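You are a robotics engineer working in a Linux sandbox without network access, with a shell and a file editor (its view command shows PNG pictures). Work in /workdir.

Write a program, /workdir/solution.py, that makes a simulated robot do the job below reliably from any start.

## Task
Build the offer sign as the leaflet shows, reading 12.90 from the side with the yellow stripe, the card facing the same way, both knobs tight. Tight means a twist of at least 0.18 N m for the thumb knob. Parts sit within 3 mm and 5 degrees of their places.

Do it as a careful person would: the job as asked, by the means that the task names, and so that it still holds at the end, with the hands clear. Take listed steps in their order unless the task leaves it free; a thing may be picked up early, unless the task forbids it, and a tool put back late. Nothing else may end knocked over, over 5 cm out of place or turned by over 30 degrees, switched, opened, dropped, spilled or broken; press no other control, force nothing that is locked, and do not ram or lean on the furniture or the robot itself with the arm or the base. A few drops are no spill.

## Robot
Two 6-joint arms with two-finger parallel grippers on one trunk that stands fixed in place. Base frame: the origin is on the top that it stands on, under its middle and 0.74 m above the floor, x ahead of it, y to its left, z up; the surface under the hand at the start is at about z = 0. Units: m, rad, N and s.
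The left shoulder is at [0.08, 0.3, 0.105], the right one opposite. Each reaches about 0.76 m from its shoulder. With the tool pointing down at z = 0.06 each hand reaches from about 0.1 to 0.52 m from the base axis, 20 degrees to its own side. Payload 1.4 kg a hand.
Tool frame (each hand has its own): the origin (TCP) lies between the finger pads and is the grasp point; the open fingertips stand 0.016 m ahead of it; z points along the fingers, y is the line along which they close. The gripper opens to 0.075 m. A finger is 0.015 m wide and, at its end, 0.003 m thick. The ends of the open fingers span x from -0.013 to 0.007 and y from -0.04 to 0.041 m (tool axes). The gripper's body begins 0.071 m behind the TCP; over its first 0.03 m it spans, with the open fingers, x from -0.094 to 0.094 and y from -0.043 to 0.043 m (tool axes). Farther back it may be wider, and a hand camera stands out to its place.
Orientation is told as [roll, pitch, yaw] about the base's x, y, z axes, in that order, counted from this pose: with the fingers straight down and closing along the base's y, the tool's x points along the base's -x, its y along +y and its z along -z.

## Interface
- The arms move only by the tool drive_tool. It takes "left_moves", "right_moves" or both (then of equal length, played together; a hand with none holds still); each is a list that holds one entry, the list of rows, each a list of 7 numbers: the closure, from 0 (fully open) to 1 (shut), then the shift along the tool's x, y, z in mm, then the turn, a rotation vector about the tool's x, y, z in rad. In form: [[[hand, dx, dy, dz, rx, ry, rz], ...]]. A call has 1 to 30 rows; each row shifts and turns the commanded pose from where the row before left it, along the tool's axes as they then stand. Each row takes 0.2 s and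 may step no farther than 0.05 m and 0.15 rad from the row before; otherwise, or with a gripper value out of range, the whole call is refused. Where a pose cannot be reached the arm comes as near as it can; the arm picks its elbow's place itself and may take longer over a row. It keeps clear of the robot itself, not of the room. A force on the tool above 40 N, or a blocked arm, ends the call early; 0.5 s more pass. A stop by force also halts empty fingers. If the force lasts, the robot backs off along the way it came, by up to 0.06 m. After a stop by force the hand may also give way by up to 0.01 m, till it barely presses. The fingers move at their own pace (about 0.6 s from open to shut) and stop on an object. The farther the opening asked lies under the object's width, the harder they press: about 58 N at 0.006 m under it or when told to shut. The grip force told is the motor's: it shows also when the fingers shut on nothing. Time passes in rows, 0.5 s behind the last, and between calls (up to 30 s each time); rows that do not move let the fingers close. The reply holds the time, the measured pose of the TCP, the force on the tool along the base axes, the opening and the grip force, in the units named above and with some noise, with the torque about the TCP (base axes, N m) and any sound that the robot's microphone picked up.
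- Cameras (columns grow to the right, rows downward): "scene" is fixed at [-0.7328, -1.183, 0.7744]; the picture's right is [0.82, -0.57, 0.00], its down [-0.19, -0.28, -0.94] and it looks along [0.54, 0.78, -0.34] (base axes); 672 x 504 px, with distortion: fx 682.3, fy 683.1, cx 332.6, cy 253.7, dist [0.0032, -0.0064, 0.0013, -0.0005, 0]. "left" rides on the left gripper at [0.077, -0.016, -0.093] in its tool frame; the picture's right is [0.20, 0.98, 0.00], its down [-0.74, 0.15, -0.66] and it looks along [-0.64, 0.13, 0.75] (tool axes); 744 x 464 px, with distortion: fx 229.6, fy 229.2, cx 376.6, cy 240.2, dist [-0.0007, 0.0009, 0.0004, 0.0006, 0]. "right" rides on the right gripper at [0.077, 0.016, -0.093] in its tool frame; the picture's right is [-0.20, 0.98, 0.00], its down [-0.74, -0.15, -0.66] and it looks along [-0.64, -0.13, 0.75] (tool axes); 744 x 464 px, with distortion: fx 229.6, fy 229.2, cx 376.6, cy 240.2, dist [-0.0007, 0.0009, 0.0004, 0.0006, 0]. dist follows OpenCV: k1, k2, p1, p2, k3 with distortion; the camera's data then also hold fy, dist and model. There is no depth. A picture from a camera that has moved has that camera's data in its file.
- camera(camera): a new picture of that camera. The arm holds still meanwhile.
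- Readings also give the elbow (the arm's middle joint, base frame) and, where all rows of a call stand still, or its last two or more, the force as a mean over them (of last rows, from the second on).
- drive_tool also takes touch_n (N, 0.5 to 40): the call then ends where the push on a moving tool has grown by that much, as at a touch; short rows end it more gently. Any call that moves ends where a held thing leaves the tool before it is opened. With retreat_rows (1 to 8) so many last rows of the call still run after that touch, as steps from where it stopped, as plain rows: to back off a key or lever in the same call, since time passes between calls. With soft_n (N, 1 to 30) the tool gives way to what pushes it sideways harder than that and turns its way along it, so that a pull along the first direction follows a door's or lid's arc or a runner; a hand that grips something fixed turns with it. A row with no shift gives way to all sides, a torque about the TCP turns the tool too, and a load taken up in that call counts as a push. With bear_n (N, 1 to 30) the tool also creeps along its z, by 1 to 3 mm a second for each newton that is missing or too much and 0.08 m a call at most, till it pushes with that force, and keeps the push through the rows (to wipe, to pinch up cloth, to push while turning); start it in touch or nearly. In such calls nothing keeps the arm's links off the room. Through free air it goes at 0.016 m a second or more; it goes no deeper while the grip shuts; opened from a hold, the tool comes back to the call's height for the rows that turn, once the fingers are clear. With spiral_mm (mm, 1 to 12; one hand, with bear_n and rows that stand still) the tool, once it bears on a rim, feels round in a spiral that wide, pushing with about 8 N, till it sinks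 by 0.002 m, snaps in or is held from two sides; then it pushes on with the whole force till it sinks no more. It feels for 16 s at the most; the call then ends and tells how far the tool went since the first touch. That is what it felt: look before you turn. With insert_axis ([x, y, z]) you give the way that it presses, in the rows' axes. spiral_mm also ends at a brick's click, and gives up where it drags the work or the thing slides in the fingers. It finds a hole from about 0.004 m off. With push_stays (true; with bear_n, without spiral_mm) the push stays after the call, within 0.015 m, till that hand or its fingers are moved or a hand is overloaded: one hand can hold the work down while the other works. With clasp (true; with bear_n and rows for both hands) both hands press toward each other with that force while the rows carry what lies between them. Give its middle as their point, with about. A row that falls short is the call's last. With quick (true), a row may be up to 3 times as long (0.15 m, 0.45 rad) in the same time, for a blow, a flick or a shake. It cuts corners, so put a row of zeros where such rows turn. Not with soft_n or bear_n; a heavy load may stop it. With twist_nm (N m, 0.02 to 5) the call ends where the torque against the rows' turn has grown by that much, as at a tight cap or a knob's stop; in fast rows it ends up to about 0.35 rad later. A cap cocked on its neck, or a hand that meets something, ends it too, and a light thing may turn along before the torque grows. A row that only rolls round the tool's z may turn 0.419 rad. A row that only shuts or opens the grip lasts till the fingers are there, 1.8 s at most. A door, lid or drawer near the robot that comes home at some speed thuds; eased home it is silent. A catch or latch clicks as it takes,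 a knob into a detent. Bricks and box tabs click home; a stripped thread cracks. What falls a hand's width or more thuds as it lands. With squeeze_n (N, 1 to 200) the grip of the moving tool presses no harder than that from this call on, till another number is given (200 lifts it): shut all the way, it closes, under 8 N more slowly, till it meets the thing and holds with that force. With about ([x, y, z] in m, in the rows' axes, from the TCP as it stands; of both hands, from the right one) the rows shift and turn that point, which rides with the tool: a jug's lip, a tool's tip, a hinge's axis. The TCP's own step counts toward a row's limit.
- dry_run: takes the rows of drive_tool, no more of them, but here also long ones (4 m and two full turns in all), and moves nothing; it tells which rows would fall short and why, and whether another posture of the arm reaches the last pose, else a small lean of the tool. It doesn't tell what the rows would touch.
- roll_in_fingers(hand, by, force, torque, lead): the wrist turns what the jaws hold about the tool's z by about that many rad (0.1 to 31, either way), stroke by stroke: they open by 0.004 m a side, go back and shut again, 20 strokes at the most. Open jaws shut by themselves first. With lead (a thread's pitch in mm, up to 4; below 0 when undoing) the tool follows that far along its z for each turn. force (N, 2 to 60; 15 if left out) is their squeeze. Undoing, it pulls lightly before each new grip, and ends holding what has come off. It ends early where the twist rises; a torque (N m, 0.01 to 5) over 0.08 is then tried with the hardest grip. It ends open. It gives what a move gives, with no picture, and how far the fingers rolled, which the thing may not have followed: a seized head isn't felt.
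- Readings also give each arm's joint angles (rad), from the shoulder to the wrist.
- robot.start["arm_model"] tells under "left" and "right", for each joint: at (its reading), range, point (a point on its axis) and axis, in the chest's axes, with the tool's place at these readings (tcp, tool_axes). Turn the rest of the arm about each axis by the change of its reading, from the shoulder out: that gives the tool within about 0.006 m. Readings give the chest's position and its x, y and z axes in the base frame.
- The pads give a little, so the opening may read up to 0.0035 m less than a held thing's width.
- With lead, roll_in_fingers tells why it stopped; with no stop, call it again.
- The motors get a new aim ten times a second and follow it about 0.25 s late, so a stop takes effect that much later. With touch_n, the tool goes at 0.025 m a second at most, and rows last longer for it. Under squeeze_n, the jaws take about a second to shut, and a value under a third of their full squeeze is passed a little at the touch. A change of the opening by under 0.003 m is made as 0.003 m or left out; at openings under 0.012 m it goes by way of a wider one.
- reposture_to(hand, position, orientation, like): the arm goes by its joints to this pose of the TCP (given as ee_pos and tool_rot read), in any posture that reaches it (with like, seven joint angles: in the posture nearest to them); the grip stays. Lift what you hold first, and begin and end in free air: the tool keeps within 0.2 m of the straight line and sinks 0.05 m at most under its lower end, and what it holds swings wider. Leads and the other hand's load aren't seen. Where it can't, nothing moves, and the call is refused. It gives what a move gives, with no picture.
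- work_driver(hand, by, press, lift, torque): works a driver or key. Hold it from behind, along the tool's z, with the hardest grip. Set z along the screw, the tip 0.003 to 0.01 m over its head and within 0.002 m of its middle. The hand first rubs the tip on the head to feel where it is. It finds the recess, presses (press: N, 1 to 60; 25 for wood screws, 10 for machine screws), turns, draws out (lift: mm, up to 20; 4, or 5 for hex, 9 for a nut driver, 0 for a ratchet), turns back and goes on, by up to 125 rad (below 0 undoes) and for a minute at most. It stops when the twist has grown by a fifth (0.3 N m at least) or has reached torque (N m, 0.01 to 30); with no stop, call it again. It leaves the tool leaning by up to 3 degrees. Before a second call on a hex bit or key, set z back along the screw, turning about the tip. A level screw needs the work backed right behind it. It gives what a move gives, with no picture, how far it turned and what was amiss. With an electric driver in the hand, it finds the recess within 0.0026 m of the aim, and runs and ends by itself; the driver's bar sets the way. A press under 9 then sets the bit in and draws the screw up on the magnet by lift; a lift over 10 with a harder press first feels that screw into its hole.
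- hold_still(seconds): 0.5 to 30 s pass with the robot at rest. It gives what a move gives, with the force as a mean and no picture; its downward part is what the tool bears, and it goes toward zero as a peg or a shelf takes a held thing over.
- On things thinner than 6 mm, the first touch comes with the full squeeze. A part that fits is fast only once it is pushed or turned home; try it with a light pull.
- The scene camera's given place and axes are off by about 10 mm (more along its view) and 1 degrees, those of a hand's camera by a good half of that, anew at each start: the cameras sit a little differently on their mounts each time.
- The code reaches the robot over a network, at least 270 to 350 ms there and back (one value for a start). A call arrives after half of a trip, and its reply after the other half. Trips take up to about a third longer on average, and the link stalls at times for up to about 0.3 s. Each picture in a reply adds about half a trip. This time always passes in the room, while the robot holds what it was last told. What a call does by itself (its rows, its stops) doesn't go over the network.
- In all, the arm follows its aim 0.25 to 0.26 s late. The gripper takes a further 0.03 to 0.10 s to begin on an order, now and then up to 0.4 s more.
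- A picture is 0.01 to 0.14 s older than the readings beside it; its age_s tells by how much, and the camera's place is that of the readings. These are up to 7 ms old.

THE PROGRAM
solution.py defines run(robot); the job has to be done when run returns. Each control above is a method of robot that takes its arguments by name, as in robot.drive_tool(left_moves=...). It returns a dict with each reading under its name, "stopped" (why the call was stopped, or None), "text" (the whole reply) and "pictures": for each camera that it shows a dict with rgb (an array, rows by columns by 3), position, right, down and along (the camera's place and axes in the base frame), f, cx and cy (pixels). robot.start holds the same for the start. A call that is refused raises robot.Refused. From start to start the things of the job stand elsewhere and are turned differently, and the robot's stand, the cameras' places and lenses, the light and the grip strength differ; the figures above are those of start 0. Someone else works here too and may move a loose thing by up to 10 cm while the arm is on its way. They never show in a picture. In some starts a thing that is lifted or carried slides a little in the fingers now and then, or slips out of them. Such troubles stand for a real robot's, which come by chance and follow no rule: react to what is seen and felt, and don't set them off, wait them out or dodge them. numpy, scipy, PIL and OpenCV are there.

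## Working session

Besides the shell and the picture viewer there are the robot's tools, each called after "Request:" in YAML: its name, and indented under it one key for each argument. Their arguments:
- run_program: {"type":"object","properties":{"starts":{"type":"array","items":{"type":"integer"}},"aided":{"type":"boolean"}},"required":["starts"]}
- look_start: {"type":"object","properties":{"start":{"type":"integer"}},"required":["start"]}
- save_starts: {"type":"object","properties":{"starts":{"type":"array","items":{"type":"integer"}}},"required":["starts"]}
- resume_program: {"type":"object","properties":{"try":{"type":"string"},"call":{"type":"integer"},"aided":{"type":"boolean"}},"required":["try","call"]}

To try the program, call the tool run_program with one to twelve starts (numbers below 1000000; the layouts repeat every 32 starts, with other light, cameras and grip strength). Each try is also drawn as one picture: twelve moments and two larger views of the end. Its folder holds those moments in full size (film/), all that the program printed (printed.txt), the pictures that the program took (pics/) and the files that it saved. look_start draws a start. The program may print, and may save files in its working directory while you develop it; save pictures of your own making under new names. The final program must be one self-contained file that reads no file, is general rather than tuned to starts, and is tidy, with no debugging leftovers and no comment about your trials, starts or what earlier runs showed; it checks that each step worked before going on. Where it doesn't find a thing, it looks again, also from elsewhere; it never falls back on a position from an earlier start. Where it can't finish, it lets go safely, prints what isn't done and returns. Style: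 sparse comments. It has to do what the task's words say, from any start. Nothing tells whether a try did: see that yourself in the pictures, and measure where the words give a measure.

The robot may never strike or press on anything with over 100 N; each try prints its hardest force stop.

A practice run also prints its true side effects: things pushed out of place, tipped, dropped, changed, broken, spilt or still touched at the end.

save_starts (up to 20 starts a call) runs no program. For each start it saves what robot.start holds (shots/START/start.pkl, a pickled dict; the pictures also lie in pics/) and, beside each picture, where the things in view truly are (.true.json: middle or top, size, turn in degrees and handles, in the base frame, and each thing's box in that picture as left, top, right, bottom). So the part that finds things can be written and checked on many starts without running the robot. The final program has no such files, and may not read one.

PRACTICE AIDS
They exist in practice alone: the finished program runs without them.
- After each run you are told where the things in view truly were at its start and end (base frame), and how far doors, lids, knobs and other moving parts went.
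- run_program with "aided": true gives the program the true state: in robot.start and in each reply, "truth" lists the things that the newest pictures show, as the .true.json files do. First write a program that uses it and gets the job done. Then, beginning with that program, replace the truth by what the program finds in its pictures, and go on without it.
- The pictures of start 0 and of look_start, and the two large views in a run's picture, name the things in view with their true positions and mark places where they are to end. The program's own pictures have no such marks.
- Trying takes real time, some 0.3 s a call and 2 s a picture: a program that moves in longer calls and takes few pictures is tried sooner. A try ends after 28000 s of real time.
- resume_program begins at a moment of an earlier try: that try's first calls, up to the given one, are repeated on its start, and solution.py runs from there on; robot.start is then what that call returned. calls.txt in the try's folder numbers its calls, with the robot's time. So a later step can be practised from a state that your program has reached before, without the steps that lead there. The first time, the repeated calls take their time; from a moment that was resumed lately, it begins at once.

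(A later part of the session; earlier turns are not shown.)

```bash
cd /workdir && cat src/h_* src/i_* src/j2_*
```

```text
# ---------------------------------------------------------------- keeping clear

# The walls and the neighbouring kit, and what is assumed until the table has been looked over,
# all in the frame of the sign's base.
SURROUNDINGS = [block((-2, 2), (0.48, 1.5), (-0.1, 1)), block((-2, -0.87), (-1, 1), (-0.1, 1)),
                block((0.585, 1.6), (-0.08, 0.5), (-0.1, 0.08)), block((0.75, 1.6), (0.2, 0.5), (-0.1, 0.27))]
UNSEEN = [block((-0.8, 0.8), (-0.12, 0.5), (-0.1, 0.165)), block((-0.3, 0.8), (0.26, 0.5), (-0.1, 0.26))]
SHOULDERS = [block((0.01, 0.11), (y - 0.05, y + 0.05), (0.03, 0.16)) for y in (0.3, -0.3)]
# The robot may refuse to bring these balls together.
HAND_BULK = np.array([[-0.028, 0, -0.052, 0.09], [0.075, -0.028, -0.12, 0.03]])
ARM_FEET = grid([0.035], [0.3, -0.3], [0.03], [0.1])
LEVERS = np.array([0.4, 0.4, 0.35, 0.22, 0.2, 0.13])
LOW_THINGS = block((-1, 1), (-1, 1), (-0.1, 0.045))
ROOMY = 0.035
PARK = np.array([1.0, -0.45, 1.4, 1.3, 0, 0])


def mirrored(arm, q):
    """A posture of the left arm, as this arm takes it."""
    return q * [arm.side, 1, 1, 1, arm.side, arm.side]


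def gaps_to_boxes(centres, radii, boxes):
    """How far each ball stays from all boxes, up to ROOMY."""
    points, radii = centres.reshape(-1, 3), np.broadcast_to(radii, centres.shape[:-1]).ravel()
    order, gaps = np.argsort(points[:, 2] - radii), np.full(len(points), ROOMY)
    points, radii = points[order], radii[order]
    lowest, reach = points[:, 2] - radii - ROOMY, radii.max() + ROOMY
    low, high = points.min(0) - reach, points.max(0) + reach
    for T, half in boxes:
        extent = abs(axes(T)) @ half
        if (pos(T) + extent > low).all() and (pos(T) - extent < high).all():
            n = np.searchsorted(lowest, T[2, 3] + extent[2])
            outside = abs((points[:n] - pos(T)) @ axes(T)) - half
            depth = np.minimum(np.maximum(np.maximum(outside[:, 0], outside[:, 1]), outside[:, 2]), 0)
            gaps[:n] = np.minimum(gaps[:n], norm(np.maximum(outside, 0)) + depth - radii[:n])
    return gaps[np.argsort(order)].reshape(centres.shape[:-1])


def gaps_to_balls(centres, radii, others, other_radii):
    square = ((centres ** 2).sum(-1)[..., None] + (others ** 2).sum(-1)[..., None, :]
              - 2 * centres @ others.swapaxes(-1, -2))
    return (np.sqrt(np.maximum(square, 0)) - other_radii).min(-1) - radii


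def gap_to_feet(arm, q):
    bulk = apply(arm.tool(q), HAND_BULK[:, :3] * [1, arm.side, 1])
    return gaps_to_balls(bulk, HAND_BULK[:, 3], ARM_FEET[:, :3], ARM_FEET[:, 3]).min(1)


def posture_pool(arm):
    """Random postures in which the hand is ahead of the robot and points downward, and the arm leans on its shoulder."""
    pool = []
    for q in RNG.uniform([-2, -0.9, 0.5, -1.2, -1.3, -1.95], [2, 1.6, 2.7, 1.47, 1.3, 1.95], (25, 10000, 6)):
        tool = shifted(chain(q)[2], arm.home)
        q = q[(tool[:, 2, 3] > 0.06) & (tool[:, 2, 3] < 0.42) & (tool[:, 2, 2] < -0.2) & (tool[:, 0, 3] > 0)]
        pool.append(q[weight_torque(q)[:, 1] > 0.5])
    return np.vstack(pool)[:25000]


class Planner(Sight):
    """Works out postures and paths that keep the arms clear of everything known."""

    def __init__(self):
        super().__init__()
        self.base = self.add("base", BASE)
        self.unseen = UNSEEN
        self.pools = {arm: posture_pool(arm) for arm in self.arms}
        self.windows = {}

    def other(self, arm):
        return self.arms[arm is self.arms[0]]

    def obstacles(self, skip=()):
        if self.base.T is None:
            return list(FIXTURES)
        return self.boxes(skip) + SHOULDERS + [(self.base.T @ T, half) for T, half in SURROUNDINGS + self.unseen]

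    def gaps(self, arm, q, gap, groups, load=None, working=False, alone=False):
        """For each posture the gaps to groups of boxes, the table, the arm itself, the arms' feet and the other arm.

        load is a carried thing's points in the tool's frame. At work the fingers' gaps count
        for more than they are. Alone, the other arm is taken to be parked.
        """
        if not len(q):
            return np.zeros((0, len(groups) + 4))
        if len(q) > 400:
            gap = np.broadcast_to(gap, len(q))
            return np.vstack([self.gaps(arm, q[k], gap[k], groups, load, working, alone)
                              for k in np.array_split(np.arange(len(q)), len(q) // 300 + 1)])
        centres, radii = arm.balls(q, gap)
        fingers = 2 * len(FINGER)
        radii = radii + np.r_[np.zeros(fingers + len(PALM)), np.full(LIMB_BALLS, 0.006)]
        upper, upper_radii = centres[:, -LIMB_BALLS:][:, :4], radii[-LIMB_BALLS:][:4]
        hand = np.arange(len(radii) - LIMB_BALLS)
        if load is not None:
            centres = np.concatenate([apply(arm.tool(q), load), centres], 1)
            radii, hand = np.r_[np.zeros(len(load)), radii], np.arange(len(hand) + len(load))
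        rest = np.r_[hand, len(hand) + np.arange(2, LIMB_BALLS)]
        deft = working * (rest < fingers)
        columns = [(gaps_to_boxes(centres[:, rest], radii[rest], boxes) * (1 + 1.2 * deft)).min(1) for boxes in groups]
        columns += [((centres[:, rest, 2] - radii[rest]) * (1 + 5 * deft)).min(1),
                    gaps_to_balls(centres[:, hand[::3]], radii[hand[::3]], upper, upper_radii).min(1),
                    0.02 + gap_to_feet(arm, q) / 3 if working else gap_to_feet(arm, q),
                    self.gap_to_arm(self.other(arm), centres, radii, alone)]
        return np.stack(columns, 1)

    def gap_to_arm(self, arm, centres, radii, parked):
        balls, sizes = arm.balls(mirrored(arm, PARK) if parked else arm.q, arm.gap)
        near = ((centres > balls.min(0) - 0.14) & (centres < balls.max(0) + 0.14)).all(-1).any(1)
        gaps, kept = np.full(len(centres), ROOMY), np.r_[0:2 * len(FINGER):4, 2 * len(FINGER):len(sizes)]
        balls, sizes = balls[kept], sizes[kept]
        if arm.held and not parked:
            carried = apply(arm.tool(), self.load_of(arm))[::2]
            balls, sizes = np.vstack([balls, carried]), np.r_[sizes, np.zeros(len(carried))]
        gaps[near] = gaps_to_balls(centres[near], radii, balls, sizes).min(1) - 0.015
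        return gaps

    def clearance(self, arm, q, gap, boxes, load=None, working=False, alone=False):
        return self.gaps(arm, q, gap, [boxes], load, working, alone).min(1)

    def load_of(self, arm):
        return apply(arm.held.T, arm.held.shape.rim) if arm.held else None

    def route(self, arm, goal):
        """Corners of a joint path from the arm's posture to goal, found by growing a tree from either end."""
        boxes, load, ends = self.obstacles([arm.held]), self.load_of(arm), np.array([arm.goal, goal])
        levers = LEVERS + (0 if load is None else norm(load).max() / 2)
        gaps = partial(self.gaps, arm, gap=max(arm.gap, FULL_GAP * (1 - arm.closure)), load=load)
        if not within_limits(goal, 0):
            raise Trouble(f"out of the {arm.name} arm's reach")
        if gaps(ends, groups=[[LOW_THINGS]])[:, 0].min() > 0.014:
            boxes.append(LOW_THINGS)
        # Near an end the way may be as narrow as it is there, but only toward what makes it narrow.
        kinds = [3, 1] @ np.digitize(gaps(ends, groups=[[box] for box in boxes])[:, :len(boxes)], [0.012, 0.028])
        groups = [list(itertools.compress(boxes, kinds == kind)) for kind in set(kinds)]
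        room = gaps(ends, groups=groups)

        def lengths(a, b):
            return norm((a[:, None] - b) * levers)

        def free_share(a, b):
            counts = (norm((b - a) * levers) / 0.012).astype(int) + 2
            which = np.repeat(np.arange(len(b)), counts)
            t = np.concatenate([np.arange(1, count + 1) / count for count in counts])
            q = b[which] + (1 - t[:, None]) * (a - b)[which]
            needed = np.minimum((room + 0.15 * lengths(q, ends)[..., None]).min(1) - 0.002, margin)
            blocked = (gaps(q, groups=groups) < needed).any(1)
            shares = np.ones(len(b))
            np.minimum.at(shares, which[blocked], (t - 1 / counts[which])[blocked])
            return shares

        def straightened(path):
            path, corners = np.array(path), []
            while len(path) > 1:
                path = path[1 + max(np.flatnonzero(free_share(path[0], path[1:]) == 1), default=0):]
                corners.append(path[0])
            return corners

        trees = [[[end]] for end in ends]
        for attempt in range(200):
            margin, side = np.interp(attempt, [8, 70], [0.028, 0.012]), attempt % 2
            nodes, others = (np.array([path[-1] for path in trees[k]]) for k in (side, 1 - side))
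            apart = lengths(nodes[-30:], others)
            k = apart.min(1).argsort()[:6]
            pairs = np.c_[k + len(nodes) - len(apart), apart.argmin(1)[k]]
            for a, b in pairs[free_share(nodes[pairs[:, 0]], others[pairs[:, 1]]) == 1][:1]:
                return straightened((trees[side][a] + trees[1 - side][b][::-1])[::1 - 2 * side])
            origins = nodes[RNG.integers(len(nodes), size=24)]
            tools, steps = arm.tool(origins[:8]), RNG.uniform(0, 0.08, (2, 8, 1))
            targets = np.vstack([arm.solve(shifted(tools, steps[0] * EZ - steps[1] * tools[:, :3, 2])),
                                 origins[8:] + 0.35 * RNG.normal(size=(16, 6)), RNG.choice(self.pools[arm], 6),
                                 mirrored(arm, PARK)])
            targets = targets[within_limits(targets)]
            apart = lengths(targets, nodes)
            parents = apart.argmin(1)
            steps = (targets - nodes[parents]) * np.minimum(0.15 / (apart.min(1) + 1e-6), 1)[:, None]
            shares = free_share(nodes[parents], nodes[parents] + steps)
            trees[side] += [trees[side][k] + [nodes[k] + share * step]
                            for k, share, step in zip(parents, shares, steps) if share > 0.3]
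        raise Trouble(f"no free way for the {arm.name} arm")

    def viewpoint(self, arm, points, merit, skip=(), taboo=()):
        """The posture from which the arm's camera sees points best, and its worth; taboo are further boxes.

        merit turns what shows (postures by points) and the rays from the points to the camera into a worth.
        """
        pool, picture = RNG.permutation(self.pools[arm])[:2500000 // len(points)], self.windows[arm]

        def view(q):
            cameras = arm.tool(q) @ arm.lens()
            shown = picture.lookup(picture.window, picture.pixels(apply(inv(cameras), points)))
            return shown, pos(cameras)[:, None] - points, q

        def worth(shown, rays, q):
            return merit(shown, rays, q) - 0.06 * norm((q - arm.goal) * LEVERS)

        pool = pool[np.argsort(-np.concatenate([worth(*view(q)) for q in np.array_split(pool, 16)]))]
        boxes, load, free = self.obstacles([arm.held]) + list(taboo), self.load_of(arm), []
        for q in np.array_split(pool[:3000], 15):
            if len(free) < 60:
                free += list(q[self.clearance(arm, q, FULL_GAP, boxes, load) > 0.03])
        if not free:
            return arm.goal, -np.inf
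        shown, rays, q = view(np.array(free[:80]))
        boxes, other = self.boxes([*skip, arm.held]), self.other(arm)
        own, sizes = arm.balls(q, FULL_GAP)
        for row, eye, centres in zip(shown, rays[:, 0] + points[0], own):
            balls = np.vstack([np.c_[centres, sizes][-LIMB_BALLS:], np.column_stack(other.balls(other.q, other.gap))])
            row *= ~(behind(eye, points, boxes, 0.001) | behind_balls(eye, points, balls))
        worths = worth(shown, rays, q)
        return q[worths.argmax()], worths.max()
# ---------------------------------------------------------------- driving

def rows_through(q):
    poses = chain(q)[2]
    steps = inv(poses[:-1]) @ poses[1:]
    return np.c_[pos(steps) / MM, log_rot(axes(steps))]


class Driver:
    """Sends joint paths as rows, leading each joint by the lag that its friction causes."""

    def __init__(self, robot, arms):
        self.robot, self.arms, self.reply = robot, arms, None
        self.take(robot.hold_still(seconds=1.5))
        self.tool_from_camera = {arm: inv(camera_told(robot.camera(camera=arm.name)["pictures"][arm.name]))
                                 @ pose_told(self.reply, arm.name) for arm in arms}

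    def take(self, reply):
        self.reply = reply
        for arm in self.arms:
            arm.read(reply)
        return reply

    def picture(self, arm):
        shot = self.robot.camera(camera=arm.name)["pictures"][arm.name]
        arm.read_pose(camera_told(shot) @ self.tool_from_camera[arm])
        return Picture(arm, self.arms, shot)

    def anchor(self, arm, aim):
        """Rows only add to the commanded pose, and one that falls short offsets it; this sets it outright."""
        for q in (aim, arm.q):
            T = shifted(chain(q)[2], arm.home)
            like = np.insert(q * [-arm.side, 1, 1, 1, arm.side, arm.side] + [0, 0, 0, 0, np.pi / 2, 0], 2, 0)
            angles = Rotation.from_matrix(axes(T) @ DOWN).as_euler("xyz")
            with suppress(self.robot.Refused):
                self.take(self.robot.reposture_to(hand=arm.name, position=pos(T).tolist(),
                                                  orientation=angles.tolist(), like=like.tolist()))
                break
        arm.aim, arm.goal, arm.lean = q.copy(), arm.q.copy(), np.zeros(6)

    def send(self, arm, aims, rest=2, **options):
        path = [arm.aim]
        for aim in np.clip([*aims] + [aims[-1]] * rest, LOW + 0.004, HIGH - 0.004):
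            for count in itertools.count(1):
                rows = rows_through(np.linspace(path[-1], aim, count + 1))
                if norm(rows[:, :3]).max() < 49 and norm(rows[:, 3:]).max() < 0.148:
                    break
            path += list(np.linspace(path[-1], aim, count + 1)[1:])
        path, later = np.array(path[:31]), path[31:]
        rows = np.c_[np.full(len(path) - 1, arm.closure), rows_through(path)].round(9)
        self.command(arm, moves=[rows.tolist()], **options)
        arm.aim = path[-1]
        if "out of reach" in self.reply["text"]:
            self.anchor(arm, arm.q)
        if later:
            self.send(arm, later, 0, **options)

    def command(self, arm, moves, **options):
        try:
            stopped = self.take(self.robot.drive_tool(**{arm.name + "_moves": moves}, **options))["stopped"]
        except self.robot.Refused as refusal:
            stopped = refusal
        if stopped or arm.has_lost():
            self.anchor(arm, arm.q)
            raise Astray(arm.held) if arm.has_lost() else Trouble(f"the {arm.name} arm stopped: {stopped}")

    def allows(self, arm, q):
        """Whether the robot's guard against touching its own body lets an arm take a posture."""
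        rows = np.c_[np.zeros(12), rows_through(np.linspace(arm.aim, q, 13))].round(9)
        with suppress(self.robot.Refused):
            text = self.robot.dry_run(**{arm.name + "_moves": [rows.tolist()]})["text"]
            return not ("robot's body" in text and "no clear posture" in text)
        return True

    def follow(self, arm, goals, push=None, rest=2, **options):
        """Take the joints through goals. With push, a lead for their aims, the hand is meant to touch."""
        aims, start, end = [], arm.q, goals[-1]
        busy = abs(np.array(goals) - start).max(0) > 0.0015
        for goal in goals:
            step = goal - arm.goal
            arm.lean = busy * np.where(abs(step) > 1e-4, np.sign(step), arm.lean)
            arm.way = np.clip(arm.way + busy * step / 0.002, -1, 1)
            aims.append(self.neutral(arm, goal) + arm.lean * arm.lag)
            arm.goal = goal
        self.send(arm, np.array(aims) + (0 if push is None else push), rest, **options)
        beyond = chain(arm.q)[2][2, 3] < chain(end)[2][2, 3]
        if push is None or beyond and not np.any(push):
            miss = np.clip(end - arm.q, -0.012, 0.012) * abs(arm.lean) * (abs(arm.q - start) > 0.002)
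            arm.bias = np.clip(arm.bias + 0.4 * miss, -0.02, 0.02)
            arm.lag = np.clip(arm.lag + 0.25 * miss * arm.lean, 0.5 * FRICTION_LAG, 1.8 * FRICTION_LAG)
        arm.goal = arm.q.copy()

    def travel(self, arm, corners):
        if abs(corners[-1] - arm.q).max() > 0.5:
            self.anchor(arm, arm.q)
        goals, last = [], arm.goal
        for corner in corners:
            poses = chain(np.linspace(last, corner, 9))[2]
            steps = between(poses[:-1], poses[1:])
            count = 3 + int(8 * max(norm(steps[:, :3]).max() / 0.04, norm(steps[:, 3:]).max() / 0.13))
            pace = np.minimum(np.minimum(np.arange(count), np.arange(count)[::-1]) * 0.45 + 0.25, 1)
            goals += list(last + (corner - last) * (pace.cumsum() / pace.sum())[:, None])
            last = corner
        self.follow(arm, goals)

    def rise(self, arm):
        """Straight up from wherever the hand is, pitching it only as far as the wrist needs."""
        T = chain(arm.q)[2]
        pitches = exp_rot(np.arange(0, 1.2, 0.03)[:, None] * -chain(arm.q)[1][1])
        goals = []
        for lift in np.arange(0.02, max(0.245 - T[2, 3], 0.03), 0.02):
            q = joint_angles(frame(pos(T) + lift * EZ, pitches @ axes(T)))
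            goals += list(q[within_limits(q)][:1])
        self.anchor(arm, goals[0] if goals else arm.q)
        if goals:
            self.follow(arm, goals)

    def reach(self, arm, poses):
        """Joint goals that take the tool through poses."""
        way = np.clip(arm.way + (arm.solve(poses[-1], arm.way) - arm.q) / 0.002, -1, 1)
        goals = arm.solve(np.array(poses), way)
        if not within_limits(goals, -0.01).all():
            raise Trouble(f"out of the {arm.name} arm's reach")
        return goals

    def line(self, arm, T, pace=0.004, push=None, **options):
        """Straight to T, at so many metres a row."""
        start = arm.tool()
        step = between(start, T)
        count = int(max(norm(step[:3]), norm(step[3:]) / 8) / pace) + 2
        self.follow(arm, self.reach(arm, nudged(start, step * np.linspace(0, 1, count + 1)[1:, None])), push, **options)

    def lead(self, arm, q, force, point):
        """How far the aims must lead for the hand to push with force at a point of the tool's frame."""
        return arm.jacobian(q).T @ np.r_[force, np.cross(apply(arm.tool(q), point), force)] / STIFFNESS

    def neutral(self, arm, q):
        """The aim that would hold the arm at q if its joints had no friction."""
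        return q + arm.bias + (self.lead(arm, q, arm.held.shape.weight * EZ, pos(arm.held.T)) if arm.held else 0)

    def settle(self, arm, T, points, tolerance, tries=6):
        """Jog sticking joints with short pulses till points of the tool lie as they would at T."""
        extra = np.full(6, 0.005)
        for _ in range(tries):
            if norm(apply(arm.tool(), points) - apply(T, points)).max() < tolerance:
                return True
            goal, start = self.reach(arm, [T])[0], arm.q
            way = np.sign(goal - start) * (abs(goal - start) > [0.001, 0.001, 0.001, 0.0015, 0.0015, 0.002])
            self.send(arm, self.neutral(arm, goal) + np.outer([1, 0], way * (arm.lag + extra)), rest=1)
            share = (arm.q - start) * way / np.maximum(abs(goal - start), 1e-4)
            extra += abs(way) * np.select([share < 0.3, share > 1.6], [0.003, -0.003], 0)
            arm.way = np.clip(arm.way + (arm.q - start) / 0.002, -1, 1)
            arm.goal, arm.lean = arm.q.copy(), np.zeros(6)
        return False

    def grip(self, arm, gap, squeeze=200):
        arm.closure, arm.lean = float(np.clip(1 - gap / FULL_GAP, 0, 1)), np.zeros(6)
        self.send(arm, [self.neutral(arm, arm.q)], rest=4 if gap else 8, squeeze_n=squeeze)
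        arm.goal = arm.q.copy()
# ---------------------------------------------------------------- reading the tiles

def oval(x, z, half_width, half_height):
    return rot(2, np.arange(17) * np.pi / 8)[:, :2, 0] * (half_width, half_height) + (x, z)


# The pen strokes of the figures, in mm from the middle of a tile's face.
STROKES = {"1": [[(-6, 8), (0.5, 12), (0.5, -11)], [(-7, -11), (8, -11)]],
           "2": [[(-6.5, 6.5), (-5, 10), (0, 11.5), (4.5, 10), (6.2, 6), (4.5, 2), (-4, -5.5), (-6.8, -11), (7.5, -11)]],
           "3": [[(-6.5, 7), (-4.5, 10.5), (0, 11.5), (4.5, 10), (6, 6), (4, 2), (-1.5, 0.5), (4, -1), (6.7, -5.5),
                  (5, -10), (0, -11.7), (-5, -10.2), (-7, -6.5)]],
           "9": [oval(-0.3, 4.3, 6.3, 7), [(6.5, 4), (6.5, -3), (4.5, -9.5), (0, -11.7), (-4, -10.5), (-6, -7.5)]],
           "0": [oval(0, 0, 6.5, 11.6)], ".": [oval(0, -11, 1, 1)]}
STROKES["6"] = [-np.array(stroke) for stroke in STROKES["9"]]
MARKS, PRICE = "".join(STROKES), "12.90"


@cache
def figure(mark):
    """The ink on a face, a pixel to the mm."""
    ink = np.zeros((47 * 8, 33 * 8), np.uint8)
    lines = [np.int32((np.array(stroke) * [1, -1] + [16.5, 23.5]) * 8) for stroke in STROKES[mark]]
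    cv2.polylines(ink, lines, False, 255, 32)
    return cv2.resize(ink, (33, 47), interpolation=cv2.INTER_AREA).astype(np.float32) / 255


def misfits(picture, T, reach, boxes):
    """How much worse than a blank each mark fits the front of a tile at T, over reach mm to either side."""
    face = apply(T, grid(range(18, -19, -1), [-7], range(-reach, reach + 1))[:, ::-1] * MM)
    ray = apply(inv(T), pos(picture.pose())) + 0.007 * EY
    u = picture.pixels(apply(inv(picture.pose()), face)).reshape(37, -1, 2)
    steps = np.array([u[18, 1] - u[18, 0], u[19, 0] - u[18, 0]])
    area = abs(np.linalg.det(steps))
    if ray[1] > -0.2 * norm(ray) or area < 0.14 or in_sight(picture, face[::7], boxes).mean() < 0.93:
        return np.zeros(len(MARKS))
    r, g, _ = cv2.split(picture.sample(u))
    ink = (r - g) / np.median(r)
    ink = (ink - ink.mean()).ravel()
    blur = np.exp(-0.5 * (norm(grid(range(-8, 9), range(-8, 9))[:, ::-1] @ steps) / 0.85) ** 2).reshape(17, 17)
    costs = []
    for mark in MARKS:
        model = cv2.filter2D(figure(mark), -1, blur / blur.sum())[:, 13 - reach:20 + reach]
        models = np.lib.stride_tricks.sliding_window_view(model, u.shape[:2]).reshape(-1, ink.size)
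        models = models - models.mean(1, keepdims=True)
        depth = np.clip(models @ ink / (norm(models) ** 2 + 1e-6), 0.25, 0.8)
        costs.append(((ink - depth[:, None] * models) ** 2).mean(1).min())
    return 10 * min(area, 0.6) * np.log((np.array(costs) + 2e-4) / ((ink ** 2).mean() + 2e-4))


class Reader(Surveyor):
    """Tells the tiles apart, and their fronts from their backs."""

    def facings(self, tile, upright=True):
        """The poses that look the same as a tile's own but for the print."""
        turns = rot(2, np.arange(0, 4, 1 if tile.shape is TILES["."] else 2) * QUARTER)
        return tile.T @ frame(R=turns if upright else np.concatenate([turns, turns @ rot(1, np.pi)]))

    def doubts(self, tile, poses):
        reach, boxes = (5 if tile.shape is TILES["."] else 12), self.boxes([tile])
        return np.array([sum(misfits(picture, T, reach, boxes) for picture in self.pictures) for T in poses])

    def look_at_fronts(self, poses, used):
        """Take a picture of as many of these tiles' fronts as can be; False if none can be shown."""
        points, fronts = apply(poses, -0.007 * EY), -poses[:, :3, 1]

        def merit(shown, rays, q):
            area = (unit(rays) * fronts).sum(-1) * (0.23 / np.maximum(norm(rays), 0.15)) ** 2
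            fresh = np.prod([ramp(norm(q - other), 0.1, 0.6) for other in used], 0)
            return fresh * (shown * ramp(area, 0.12, 0.6)).sum(1)

        (q, worth), arm = max(((self.viewpoint(arm, points + 0.003 * fronts, merit), arm) for arm in self.arms),
                              key=lambda option: option[0][1])
        if worth > 0.1:
            used.append(q)
            self.park(self.other(arm))
            if self.visit(arm, q):
                self.look(arm)
        return worth > 0.1

    def read_tiles(self):
        """Give each tile its mark and turn it the right way round, with closer looks where needed."""
        tiles, used = [tile for tile in self.tiles if tile.T is not None], []
        while True:
            poses = [self.facings(tile) for tile in tiles]
            doubts = [self.doubts(tile, ways) + 4 * ((tile.shape is TILES["."]) != (np.array([*MARKS]) == "."))
                      for tile, ways in zip(tiles, poses)]
            costs = np.array([doubt.min(0) for doubt in doubts])
            pairs, sure, unread = list(zip(*linear_sum_assignment(costs))), {}, []
            for i, k in pairs:
                rival = costs + 1e3 * np.outer(np.arange(len(tiles)) == i, np.arange(len(MARKS)) == k)
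                lead = rival[linear_sum_assignment(rival)].sum() - costs[linear_sum_assignment(costs)].sum()
                sure[MARKS[k]] = min(lead, np.diff(np.sort(doubts[i][:, k]))[0])
                if min(sure[MARKS[k]], -costs[i, k]) < 3:
                    unread += list(poses[i][doubts[i].min(1) < 2.5])
            done = all(min(sure[MARKS[k]], -costs[i, k]) >= 3 for i, k in pairs if MARKS[k] in PRICE)
            note("read " + " ".join("%s:%.1f" % x for x in sure.items()), len(unread), None)
            if done or not unread or len(used) >= 10 or not self.look_at_fronts(np.array(unread), used):
                break
        if min(sure.get(mark, 0) for mark in PRICE) < 1.5:
            raise Failure("the tiles can't all be read")
        for i, k in pairs:
            tiles[i].name, tiles[i].shape = "tile " + MARKS[k], TILES[MARKS[k]]
            self.settle_on(tiles[i], poses[i][doubts[i][:, k].argmin()], self.pictures)

    def read_again(self, tile):
        """Turn a tile that has been moved the right way round; False if its print can't be seen."""
        used, k = [], MARKS.index(tile.name[-1])
        while True:
            poses = self.facings(tile, upright=False)
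            doubts = self.doubts(tile, poses)[:, k] * (0.88 + 0.12 * poses[:, 2, 2]) - 1.5 * poses[:, 2, 2]
            sure = doubts.min() < -3 and np.diff(np.sort(doubts))[0] > 2
            if sure or len(used) >= 4 or not self.look_at_fronts(poses[doubts <= max(doubts.min(), 2.5)], used):
                tile.T = poses[doubts.argmin()]
                return sure
```

```bash
cd /workdir && cat src/k_* src/m_*
```

```text
# ---------------------------------------------------------------- choosing a grasp

TIP = np.array([0, 0, 0.016])
PAD = grid(np.linspace(-0.006, 0.006, 4), [0], np.linspace(0, 0.015, 5))
HAND_CORNERS = np.array([TIP, (-0.091, 0, -0.053), (0.105, 0, -0.1), (0, 0.045, -0.07), (0, -0.045, -0.07)])
OPENING, TIGHTEST = 0.012, 0.005
# The hand reaches farthest where it leans until its camera nearly meets the table.
LEANS = np.radians(np.r_[0:360:7.5, 48, 50, -48, -50])


class Grasps:
    """Poses of the tool in a part's frame, with the width between the fingers and a cost for each."""

    def __init__(self, shape):
        found = []
        for face, (across, centre, half, tips) in enumerate(self.faces(shape)):
            spins = across @ rot(1, LEANS) @ DOWN
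            turns = np.concatenate([spins, spins @ rot(2, np.pi)])
            for tip in centre + tips @ across.T:
                tools = frame(tip - turned(turns, TIP), turns)
                share = (abs((apply(tools, PAD) - centre) @ across) <= half).all(-1).mean(1)
                found += [(tools[k], 2 * half[1], 0.8 * (1 - share[k]) + 2.5 * norm(tip), face * len(turns) + k)
                          for k in np.flatnonzero(share > 0.4)]
        poses, widths, costs, kinds = map(np.array, zip(*found))
        boxes = [(frame(box[:3]), box[3:]) for box in shape.boxes]
        palm = np.vstack([PALM, PALM * [1, -1, 1, 1]])
        fits = gaps_to_boxes(apply(poses, palm[:, :3]), palm[:, 3], boxes).min(1) > 0.01
        self.poses, self.widths, self.costs, self.kinds = poses[fits], widths[fits], costs[fits], kinds[fits]
        self.central = self.various(norm(apply(self.poses, TIP) - shape.boxes[0, :3]), None)

    def various(self, costs, count):
        """The cheapest grasps that differ in their direction."""
        order = np.argsort(costs)[:np.isfinite(costs).sum()]
        return order[np.sort(np.unique(self.kinds[order], return_index=True)[1])][:count]

    @staticmethod
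    def faces(shape):
        """Pairs of faces to pinch: their axes (y across), centre, half size and places for the fingertips."""
        centre, half = shape.boxes[0, :3], shape.boxes[0, 3:]
        if shape is KNOB:
            for across in rot(2, np.arange(18) * np.pi / 18):
                yield across, centre, np.array([0.014, 0.014, 0.0075]), grid([0], [0], [-0.005, -0.007, 0])
        elif shape is POST:
            for across in rot(2, np.array([0, QUARTER])):
                yield across, centre, half, grid([-0.004, 0, 0.004], [0], np.arange(-0.025, 0.062, 0.017))
        elif shape is CARD:
            yield np.eye(3), centre, half, grid(np.arange(-4, 5) * 0.017, [0], [0.017, 0.004, -0.01])
        elif shape.size[0] > 0.1:
            yield np.eye(3), centre, half, grid(np.linspace(-0.11, 0.11, 21), [0], np.array([3.2, 5, 7]) * MM - half[2])
            yield rot(0, QUARTER), centre, half[[0, 2, 1]], grid(np.linspace(-0.087, 0.087, 7), [0], [-0.004, 0.004])
        else:
            heights = [-0.012, -0.002, 0.007, 0.013]
            yield np.eye(3), centre, half, grid(spaced(2 * half[0], 0.009, 1), [0], heights)
            yield rot(2, QUARTER), centre, half[[1, 0, 2]], grid([-0.003, 0, 0.003], [0], heights)


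@cache
def grasps_of(shape):
    return Grasps(shape)


Plan = namedtuple("Plan", "cost arm grasp width seat")
LIFT = np.array([0.028 * EZ, 0 * EZ])
BACKING = frame(np.outer([0, 0.015, 0.035, 0.06], -EZ))


class Seat:
    """Where a part is let go, in the frame of what bears it, and the offsets by which it gets there."""

    def __init__(self, bearer, local, path=LIFT, cost=0, final=True):
        self.bearer, self.local, self.path, self.cost, self.final = bearer, local, np.array(path), cost, final

    def place(self):
        return self.bearer.T @ self.local

    def poses(self):
        return self.bearer.T @ shifted(self.local, self.path)


class Meeting(Seat):
    """A place in the air where the other hand takes a part over, with the given grasp."""

    def __init__(self, base, T, grasp, width):
        super().__init__(base, inv(base.T) @ T, final=False)
        self.grasp, self.width = grasp, width


def room_between(arms, tools, gaps):
    """How far two arms stay apart while either of them backs off from its tool's pose."""
    postures = np.array([arm.solve(tool @ BACKING) for arm, tool in zip(arms, tools)])
    if not within_limits(postures, 0.1).all():
        return 0
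    (first, radii), (second, _) = (arm.balls(q, gap) for arm, q, gap in zip(arms, postures, gaps))
    radii = radii + 0.012 * (np.arange(len(radii)) >= 2 * len(FINGER))
    return min(gaps_to_balls(first, radii, second[0], radii).min(), gaps_to_balls(second, radii, first[0], radii).min())


def lifted(T, path=LIFT):
    return np.array([shifted(T, lift) for lift in path])


class Grasper(Reader):
    """Finds grasps that serve both where a part is and where it has to go."""

    def hold_costs(self, arm, thing, path, among=slice(None)):
        """What it costs to hold a thing with each of the grasps all along a path; inf if it can't be."""
        grasps, boxes = grasps_of(thing.shape), self.obstacles([thing])
        poses, widths = (inv(thing.T)[None], arm.gap) if thing.arm else (grasps.poses[among], grasps.widths[among])
        tools = path[..., None, :, :] @ poses
        widths = np.broadcast_to(widths, tools.shape[1:-2]).ravel()
        stages = tools.reshape(len(path), -1, 4, 4)
        costs = np.where(stages[0, :, 2, 2] > 0.05, np.inf, 0)
        for stage in stages:
            left = np.flatnonzero(costs < np.inf)
            costs[left[~within_limits(arm.solve(stage[left]))]] = np.inf
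        for stage, opening in [(stages[-1], OPENING)] + [(stage, 0) for stage in stages]:
            left = np.flatnonzero(costs < np.inf)
            q = arm.solve(stage[left])
            room = self.clearance(arm, q, widths[left] + opening, boxes, working=True, alone=True)
            slack = np.minimum(np.minimum(q - LOW, HIGH - q).min(1), (q[:, 2] - ELBOW_BEND - 0.15) / 2)
            far = ramp(norm(pos(stage[left])[:, :2] - arm.home[:2]), 0.3, 0.7)
            cost = 1.5 * ramp(room, 0.02, TIGHTEST) ** 2 + ramp(slack, 0.25, 0.04) ** 2 + 0.6 * far
            costs[left] = np.where(room > TIGHTEST, np.maximum(costs[left], cost), np.inf)
        return costs.reshape(tools.shape[1:-2])

    def way_out(self, arm, thing, T, tool, gap, alone=True):
        """A tool pose clear of a thing at T, with a free straight way to it from the given one."""
        boxes = self.obstacles([thing]) + thing.boxes(T)
        along, back = tool[:3, 0], -tool[:3, 2]
        clearance = partial(self.clearance, arm, gap=gap, boxes=boxes, alone=alone)
        least = min(TIGHTEST, clearance(arm.solve(tool[None]), working=True)[0] - 0.001)
        best = None, 0.007
        for way in (unit(EZ + back), back, EZ, unit(back + along), unit(back - along), along, -along):
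            poses = shifted(tool, np.arange(1, 9)[:, None] * 0.01 * way)
            q = arm.solve(poses)
            count = np.cumprod(within_limits(q, 0.02)).sum()
            count = np.cumprod(clearance(q[:count], working=True) > least).sum()
            for pose, room in zip(poses, clearance(q[:count])):
                if room > best[1] + 0.001:
                    best = pose, room
                if room > 0.018:
                    return pose
        return best[0]

    def best_plan(self, thing, options):
        """The cheapest of (cost, arm, grasp's index, seat) whose approach and retreat are free too."""
        grasps = grasps_of(thing.shape)
        for cost, arm, k, seat in sorted(options, key=lambda option: option[0])[:60]:
            grasp, width, ends = grasps.poses[k], grasps.widths[k], np.array([thing.T, seat.poses()[-1]])
            if cost < np.inf and all(self.way_out(arm, thing, T, T @ grasp, width + OPENING) is not None for T in ends):
                q = arm.solve(ends @ grasp)
                if all(self.drive.allows(arm, each) for each in q[gap_to_feet(arm, q) < 0.03]):
                    return Plan(cost, arm, grasp, width, seat)
        return None

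    def free_spots(self, thing, turns, count=500, shared=False):
        """Poses in which a thing can be set down on the table, clear of all else; shared ones lie between the arms."""
        places = grid(np.arange(0.02, 0.62, 0.01), np.arange(-0.7, 0.7, 0.01), [0])
        reach = np.array([norm(places - arm.home) for arm in self.arms])
        places = places[self.vacant(places + 0.005 * EZ) & (reach.max(0) < 0.62 if shared else reach.min(0) < 0.5)]
        rests = RNG.choice(thing.shape.resting(turns), 4000)
        poses = frame(RNG.choice(places, 4000), rot(2, RNG.uniform(0, 2 * np.pi, 4000))) @ rests
        room = gaps_to_boxes(apply(poses, thing.shape.rim), 0, self.obstacles([thing])).min(1)
        return poses[room > (0.014 if shared else 0.022)][:count]

    def onward_costs(self, thing, spots, ahead, regrasps):
        """What it costs to go on from each spot, by way of so many other spots at most; ahead tells it for each grasp."""
        grasps, onward, tables = grasps_of(thing.shape), np.full(len(spots), np.inf), []
        above = (apply(spots[:30, None] @ grasps.poses, HAND_CORNERS)[..., 2].min(-1) > 0.001).any(0)
        for arm, costs in ahead.items():
            costs = np.where(above, costs, np.inf)
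            among = np.r_[grasps.various(costs, 10), RNG.permutation(np.flatnonzero(costs < np.inf))[:12],
                          RNG.permutation(grasps.central[above[grasps.central]])[:60 * regrasps]]
            tables.append((costs[among], grasps.costs[among] + 3, self.hold_costs(arm, thing, lifted(spots), among)))
        for straight, again, holds in tables * (1 + 2 * regrasps):
            held = np.minimum(straight, again + (onward[:, None] + holds).min(0, initial=np.inf) if regrasps else np.inf)
            onward = np.minimum(onward, (held + holds).min(1, initial=np.inf))
        return onward

    def misgivings(self, arm, tools):
        """Extra cost for grasps like those that have been tried already."""
        return sum(ramp(norm(between(tool, tools) * [8, 8, 8, 1, 1, 1]), 0.6, 0.1) for each, tool in self.tried if each is arm)

    def plan(self, thing, seats, by_table=False):
        """A plan that takes a thing to one of seats, or else one that sets it down where it is fewer grasps from them."""
        grasps = grasps_of(thing.shape)
        fetch = {arm: grasps.costs + self.misgivings(arm, thing.T @ grasps.poses)
                 + self.hold_costs(arm, thing, lifted(thing.T)) for arm in self.arms}
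        bring = {arm: np.array([seat.cost + self.hold_costs(arm, thing, seat.poses()) for seat in seats])
                 for arm in self.arms}
        totals = {arm: fetch[arm] + bring[arm].min(0) for arm in self.arms}
        direct = self.best_plan(thing, [(totals[arm][k], arm, k, seats[bring[arm][:, k].argmin()])
                                        for arm in self.arms for k in np.argsort(totals[arm])[:60] if not by_table])
        ahead = {arm: grasps.costs + costs.min(0) for arm, costs in bring.items()}
        upright, floor = thing.T[2, 2] > 0.9, min(map(np.min, ahead.values()))
        if thing.shape in IN_HOLDER and upright or direct and direct.cost < floor + 1.3:
            return direct
        if min(map(np.min, fetch.values())) == np.inf:
            return None
        usual, any_way = stances_of(thing.shape)
        by_spots, by_air = partial(self.table_options, thing, fetch, ahead), self.meeting_options(thing, fetch, ahead)
        if upright:
            detours = by_spots(usual, 0), by_spots(usual, 2), by_spots(usual, 2), by_air
        else:
            detours = by_spots(usual, 0), by_air, by_spots(np.vstack([usual, usual, any_way]), 2)
        for options in itertools.chain(*detours):
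            plan = self.best_plan(thing, [o for o in options if not direct or o[0] + 0.5 < 2 * direct.cost])
            if plan or direct:
                return plan or direct
        return direct

    def table_options(self, thing, fetch, ahead, turns, regrasps):
        """Batches of options to set a thing down, the handiest spots first."""
        spots = np.vstack([self.free_spots(thing, turns, 500 - 125 * regrasps),
                           self.free_spots(thing, turns, 75 * regrasps, shared=True)])
        onward = self.onward_costs(thing, spots, ahead, regrasps)
        handy = np.argsort(onward)[:np.isfinite(onward).sum()]
        for k in range(0, len(handy), 60):
            yield self.set_down_options(thing, fetch, spots[handy[k:k + 60]], 2 * onward[handy[k:k + 60]])

    def meeting_options(self, thing, fetch, ahead):
        """Batches of options to pass a thing to the other hand, so that this can stand it on the table, or seat it too."""
        grasps, spots = grasps_of(thing.shape), self.free_spots(thing, stances_of(thing.shape)[0], 30)
        for _ in range(3):
            options = []
            for arm, taker in (self.arms, self.arms[::-1]):
                first, seating, standing = (grasps.various(costs + RNG.uniform(0, 1, len(costs)), count) for costs, count
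                                            in ((fetch[arm], 24), (ahead[taker], 12), (grasps.costs, 100)))
                second = np.r_[seating, standing]
                rested = self.hold_costs(taker, thing, lifted(spots), second).min(0, initial=np.inf)
                onward = rested + np.minimum(ahead[taker][second], grasps.costs[second] + 1)
                kept = np.argsort(onward)[:30]
                options += self.meetings(arm, thing, first, second[kept], fetch[arm][first, None] + onward[kept])
            yield options

    def meetings(self, arm, thing, first, second, costs):
        """For each pair of a giver's and a taker's grasp, the option with the best place to meet at."""
        grasps, arms = grasps_of(thing.shape), (arm, self.other(arm))
        poses = frame(RNG.uniform([0.22, -0.1, 0.18], [0.48, 0.1, 0.38], (1500, 3)),
                      Rotation.from_quat(RNG.normal(size=(1500, 4))).as_matrix())
        giving, taking = (self.hold_costs(each, thing, poses[None], among) for each, among in zip(arms, (first, second)))
        totals = costs + giving[:, :, None] + taking[:, None]
        for a, b in np.argwhere(totals.min(0) < np.inf):
            pair, k = [first[a], second[b]], totals[:, a, b].argmin()
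            room = room_between(arms, poses[k] @ grasps.poses[pair], grasps.widths[pair] + OPENING)
            if room > TIGHTEST:
                yield (totals[k, a, b] + 3 * ramp(room, 0.03, TIGHTEST), arm, pair[0],
                       Meeting(self.base, poses[k], grasps.poses[pair[1]], grasps.widths[pair[1]]))

    def set_down_options(self, thing, fetch, spots, costs):
        seats, options = [Seat(self.base, inv(self.base.T) @ spot, final=False) for spot in spots], []
        for arm in self.arms:
            among = grasps_of(thing.shape).various(fetch[arm], 50)
            totals = costs[:, None] + fetch[arm][among] + self.hold_costs(arm, thing, lifted(spots), among)
            options += [(totals[i, k], arm, among[k], seats[i]) for i, k in np.argwhere(totals < np.inf)]
        return options
# ---------------------------------------------------------------- picking up and putting down

IN_HAND = np.array([1.5, 0.3, 1.5, 10, 30, 10]) * 1e-3
SLIDING = np.array([6, 0.3, 6, 15, 130, 15]) * 1e-3
SEATED = np.array([1, 0.7, 1, 10, 5, 10]) * 1e-3
UNSEATED = np.array([2, 2, 4, 40, 25, 25]) * 1e-3
PUSHED = np.array([5, 5, 1, 40, 40, 25]) * 1e-3
PADS = frame(TIP)
WIGGLES = 0.002, 0.0035, 0.005


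def foot_points(shape):
    return grid([-0.5, 0.5], [0], [-0.5]) * shape.size


class Handler(Grasper):
    """Takes parts up and brings them to their seats, guided by the cameras."""

    def __init__(self, robot):
        super().__init__(robot)
        self.built, self.trusted, self.unread = set(), set(), set()
        self.tried, self.lost, self.taken_from = [], [], None

    def stand_off(self, arm, T, lift):
        """A posture that keeps the tool by about lift above T."""
        inward = unit((arm.home - pos(T)) * [1, 1, 0])
        ways = np.array([EZ, EZ + 0.5 * inward, EZ + inward, 0.6 * EZ, 0.6 * EZ + inward, 0.3 * EZ])
        q = arm.solve(shifted(T, lift * ways))
        q = q[within_limits(q)]
        q = q[self.clearance(arm, q, arm.gap, self.obstacles([arm.held]), self.load_of(arm)) > 0.015]
        return q[0] if len(q) else arm.solve(T)

    def loose_things(self):
        return [thing for thing in self.known() if not thing.arm and thing.T[2, 3] < 0.03
                and thing not in (self.base, self.leaflet, *self.built, *self.stowed)]

    def check_table(self, arm, target):
        """Look whether the target, and the loose things about it, are still in their places."""
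        loose = [thing for thing in self.loose_things()
                 if norm(pos(thing.T) - pos(target.T)) < 0.13 + thing.shape.size[0] / 2]
        picture = self.snap(arm)
        self.take_in(picture, skip=loose)
        shares = {thing: self.locate(thing, [picture], thing.scatter(ON_TABLE)) for thing in loose}
        note("check", [min(shares[thing], default=-1) for thing in sorted(loose, key=lambda t: t is not target)], target)
        for thing in loose:
            if min(shares[thing], default=1) < (0.35 if thing is target else 0.2) and thing not in self.trusted:
                raise Astray(thing)

    def approach(self, arm, thing, grasp):
        """Bring the open fingers around a thing, looking at it on the way."""
        def entry():
            T = self.way_out(arm, thing, thing.T, thing.T @ grasp, arm.gap)
            if T is None:
                raise Trouble(f"no way in to the {thing.name}")
            return T

        self.go(arm, self.stand_off(arm, entry(), max(0.075 - apply(entry(), TIP)[2], 0.03)))
        self.check_table(arm, thing)
        self.go(arm, arm.solve(entry()))
        self.check_table(arm, thing)
        start = arm.tool()
        self.drive.line(arm, thing.T @ grasp, push=0)
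        if norm(pos(arm.tool()) - pos(thing.T @ grasp)) > 0.011:
            self.drive.line(arm, start, push=0)
            raise Trouble(f"the hand does not get to the {thing.name}")

    def pinch(self, arm, thing, grasp, width):
        """Shut the fingers on the thing between them; False, with the hand drawn back, if they miss it."""
        self.look(arm)
        note("at", None, thing)
        self.drive.settle(arm, thing.pose() @ grasp, TIP[None], 0.0012, tries=3)
        self.drive.grip(arm, 0, 30 if thing in (self.card, *self.tiles) else 200)
        note("gap", arm.gap, None)
        if not max(width - 0.005, width / 3) < arm.gap < width + 0.003:
            self.drive.grip(arm, max(width, arm.gap) + OPENING)
            self.withdraw(arm, thing)
            return False
        slip = between(PADS, inv(arm.tool()) @ thing.pose() @ grasp @ PADS) * [1, 0, 1, 0, 1, 0]
        self.put(thing, nudged(PADS, slip) @ inv(grasp @ PADS), IN_HAND, arm, TIP)
        arm.held, arm.held_gap = thing, arm.gap
        return True

    def fetch(self, thing, plan):
        arm = plan.arm
        self.tried.append((arm, thing.T @ plan.grasp))
        self.park(self.other(arm))
        self.drive.grip(arm, plan.width + OPENING)
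        self.approach(arm, thing, plan.grasp)
        self.taken_from = thing.T
        if not self.pinch(arm, thing, plan.grasp, plan.width):
            raise Astray(thing)
        self.stowed = [each for each in self.stowed if each is not thing]
        self.drive.line(arm, shifted(arm.tool(), LIFT[0]))
        self.look(arm)
        note("lifted", None, thing)

    def hand_over(self, arm, meeting):
        """Hold a thing out, let the other hand take it, and draw back."""
        thing, taker = arm.held, self.other(arm)
        self.go(arm, self.drive.reach(arm, [meeting.place() @ inv(thing.T)])[0])
        self.drive.grip(taker, meeting.width + OPENING)
        self.look_with_both(arm, thing)
        self.go(taker, self.drive.reach(taker, [thing.pose() @ meeting.grasp @ BACKING[-1]])[0])
        for backing in BACKING[[2, 0]]:
            self.look_with_both(arm, thing)
            self.drive.line(taker, thing.pose() @ meeting.grasp @ backing, push=0)
        if not self.pinch(taker, thing, meeting.grasp, meeting.width):
            raise Trouble(f"the {taker.name} hand misses the {thing.name}")
        arm.held = None
        self.drive.grip(arm, arm.gap + OPENING)
        self.drive.line(arm, arm.tool() @ BACKING[-1])
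        self.park(arm)

    def watch(self, arm, seat):
        """Bring the other arm's camera to where it sees the held thing meet its seat, across this arm's view."""
        thing, watcher = arm.held, self.other(arm)
        corners = grid([-0.5, 0, 0.5], [-0.5, 0.5], [-0.5, 0, 0.5]) * (thing.shape.size + 0.004)
        points = np.vstack([apply(thing.pose(), corners), *apply(seat.poses()[[0, 1]], corners[::3] + 0.004 * EZ)])
        own_ray = unit(pos(arm.tool() @ arm.lens()) - points.mean(0))

        def merit(shown, rays, q):
            ray = rays.mean(1)
            return (3.5 * shown.mean(1) * ramp(norm(ray), 0.75, 0.2) * (0.3 + 0.7 * norm(np.cross(unit(ray), own_ray)))
                    * ramp(unit(ray)[:, 2], 1.2, 0.7) * ramp(pos(watcher.tool(q))[:, 2], 0.04, 0.16))

        centres, radii = arm.balls(self.drive.reach(arm, seat.poses()[[0, -1]] @ inv(thing.T)), FULL_GAP)
        taboo = [(frame(centre), np.full(3, radius))
                 for balls in centres for centre, radius in zip(balls, radii) if radius > 0.015]
        q, worth = self.viewpoint(watcher, points, merit, [thing], taboo)
        note("watch", worth, None)
        if worth > 0.3:
            self.visit(watcher, q)

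    def look_with_both(self, arm, thing):
        """Measure a thing that is held, or has just been let go, with both cameras. Gives the shares that they find."""
        keep(self, arm, thing)
        pictures = [self.snap(each) for each in (self.other(arm), arm)]
        pictures = [picture for picture in pictures if agreement(self.take_in(picture, skip=[thing])) > 0.45]
        if thing.arm:
            self.loosen(thing, thing.scatter(IN_HAND / 2, TIP))
        shares = self.locate(thing, pictures, thing.scatter(SLIDING, TIP) if thing.arm else thing.scatter(UNSEATED))
        note("both", shares, thing)
        return shares

    def align(self, arm, seat):
        thing = arm.held
        points = foot_points(thing.shape)
        for _ in range(4):
            self.look_with_both(arm, thing)
            T = seat.poses()[0]
            if norm((apply(thing.pose(), points) - apply(T, points)) * [1, 1, 0.3]).max() < 0.0009:
                break
            self.drive.settle(arm, T @ inv(thing.T), apply(thing.T, points), 0.0007)

    def above(self, arm, T):
        """How far the held thing's foot is above where it would be at T."""
        points = foot_points(arm.held.shape)
        return (apply(arm.held.pose(), points) - apply(T, points))[:, 2].mean()

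    def wiggle(self, arm, T, radius, depth=0.004):
        """Circle the held thing about its place, bearing down lightly, so that it drops in where it fits."""
        thing = arm.held
        level = shifted(T, (self.above(arm, T) - depth) * EZ)
        angles = np.arange(29) * np.pi / 4 + RNG.uniform(0, 2 * np.pi)
        size = np.interp(np.arange(29), [0, 20, 24, 28], [0.2, 1, 1, 0]) * radius
        moves = np.zeros((29, 6))
        moves[:, :3] = size[:, None] * rot(2, angles)[..., 0] * [0.5 if thing in self.tiles else 1, 1, 1] @ axes(T).T
        moves[:, 5] = size * np.sin(0.37 * angles) * min(1 / thing.shape.size[0], 12)
        self.drive.follow(arm, self.drive.reach(arm, nudged(level, moves) @ inv(thing.T)), push=0, rest=1)

    def work_in(self, arm, T):
        """Wiggle the held thing down to T, in wider circles while it does not sink."""
        lowest, misses = self.above(arm, T), 0
        while self.above(arm, T) > 0.003:
            if misses == len(WIGGLES):
                raise Trouble(f"the {arm.held.name} does not go in")
            self.wiggle(arm, T, WIGGLES[misses])
            note(" wiggled", self.above(arm, T), arm.held)
            misses += 1
            if self.above(arm, T) < lowest - 0.0015:
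                lowest, misses = self.above(arm, T), 0

    def lower(self, arm, seat):
        thing = arm.held
        for k in range(1, len(seat.path)):
            T = seat.poses()[k]
            self.drive.line(arm, shifted(T, -0.002 * EZ * (seat.path[k, 2] == 0)) @ inv(thing.T), 0.002, push=0)
            if seat.path[k, 0] != seat.path[k - 1, 0] and seat.path[k, 2] > 0:
                self.drive.settle(arm, T @ inv(thing.T), apply(thing.T, foot_points(thing.shape)), 0.0012, tries=3)
            note("down %.3f" % seat.path[k][2], self.above(arm, T), thing)
            self.work_in(arm, T)

    def back_out(self, arm, seat):
        """Lift the held thing straight off a seat that it is on, and draw it out sideways if it comes in so."""
        way, offset = pos(seat.poses()[[0, -1]]) - pos(arm.held.pose())
        for step in (max(way[2], 0) * EZ, way * [1, 1, 0] * (seat.path[0, 1] != 0)):
            if norm(offset[:2]) < 0.02 and norm(step) > 0.002:
                self.drive.line(arm, shifted(arm.tool(), step), 0.003, push=0)

    def withdraw(self, arm, thing):
        T = self.way_out(arm, thing, thing.pose(), arm.tool(), arm.gap, alone=False)
        self.drive.line(arm, shifted(arm.tool(), -0.025 * arm.tool()[:3, 2]) if T is None else T)

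    def unhand(self, arm, T, spread=ON_TABLE):
        self.put(arm.held, T, spread)
        arm.held = None

    def release(self, arm, T, spread):
        thing = arm.held
        self.unhand(arm, T, spread)
        self.drive.grip(arm, arm.gap + OPENING + 0.002)
        self.withdraw(arm, thing)

    def insert(self, arm, seat):
        """Put the held thing into its seat, let go, and see that it has stayed there."""
        thing = arm.held
        self.back_out(arm, seat)
        self.go(arm, self.stand_off(arm, seat.poses()[0] @ inv(thing.T), 0.025))
        self.watch(arm, seat)
        self.look_with_both(arm, thing)
        self.go(arm, self.drive.reach(arm, [seat.poses()[0] @ inv(thing.T)])[0])
        self.align(arm, seat)
        self.lower(arm, seat)
        along = apply(inv(seat.place()), pos(thing.pose())) * EX if thing in self.tiles else np.zeros(3)
        self.release(arm, seat.place() @ frame(along), SEATED)
        for tile in self.built.intersection(self.tiles) if thing in self.tiles else ():
            self.loosen(tile, np.outer(*2 * [np.r_[0.0015 * tile.T[:3, 0], 0, 0, 0]]))
        shares = self.look_with_both(arm, thing) or [0]
        if max(shares) < 0.72 and np.mean(shares) < (0.45 if thing in self.knobs else 0.55):
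            raise Astray(thing)

    def set_down(self, arm, seat):
        thing = arm.held
        self.go(arm, self.stand_off(arm, seat.poses()[0] @ inv(thing.T), 0.02))
        self.watch(arm, seat)
        self.look_with_both(arm, thing)
        self.go(arm, self.drive.reach(arm, [seat.poses()[0] @ inv(thing.T)])[0])
        self.drive.line(arm, shifted(seat.poses()[-1], -0.002 * EZ) @ inv(thing.T), 0.003, push=0)
        self.release(arm, seat.place(), ON_TABLE)
        self.check_table(arm, thing)
```

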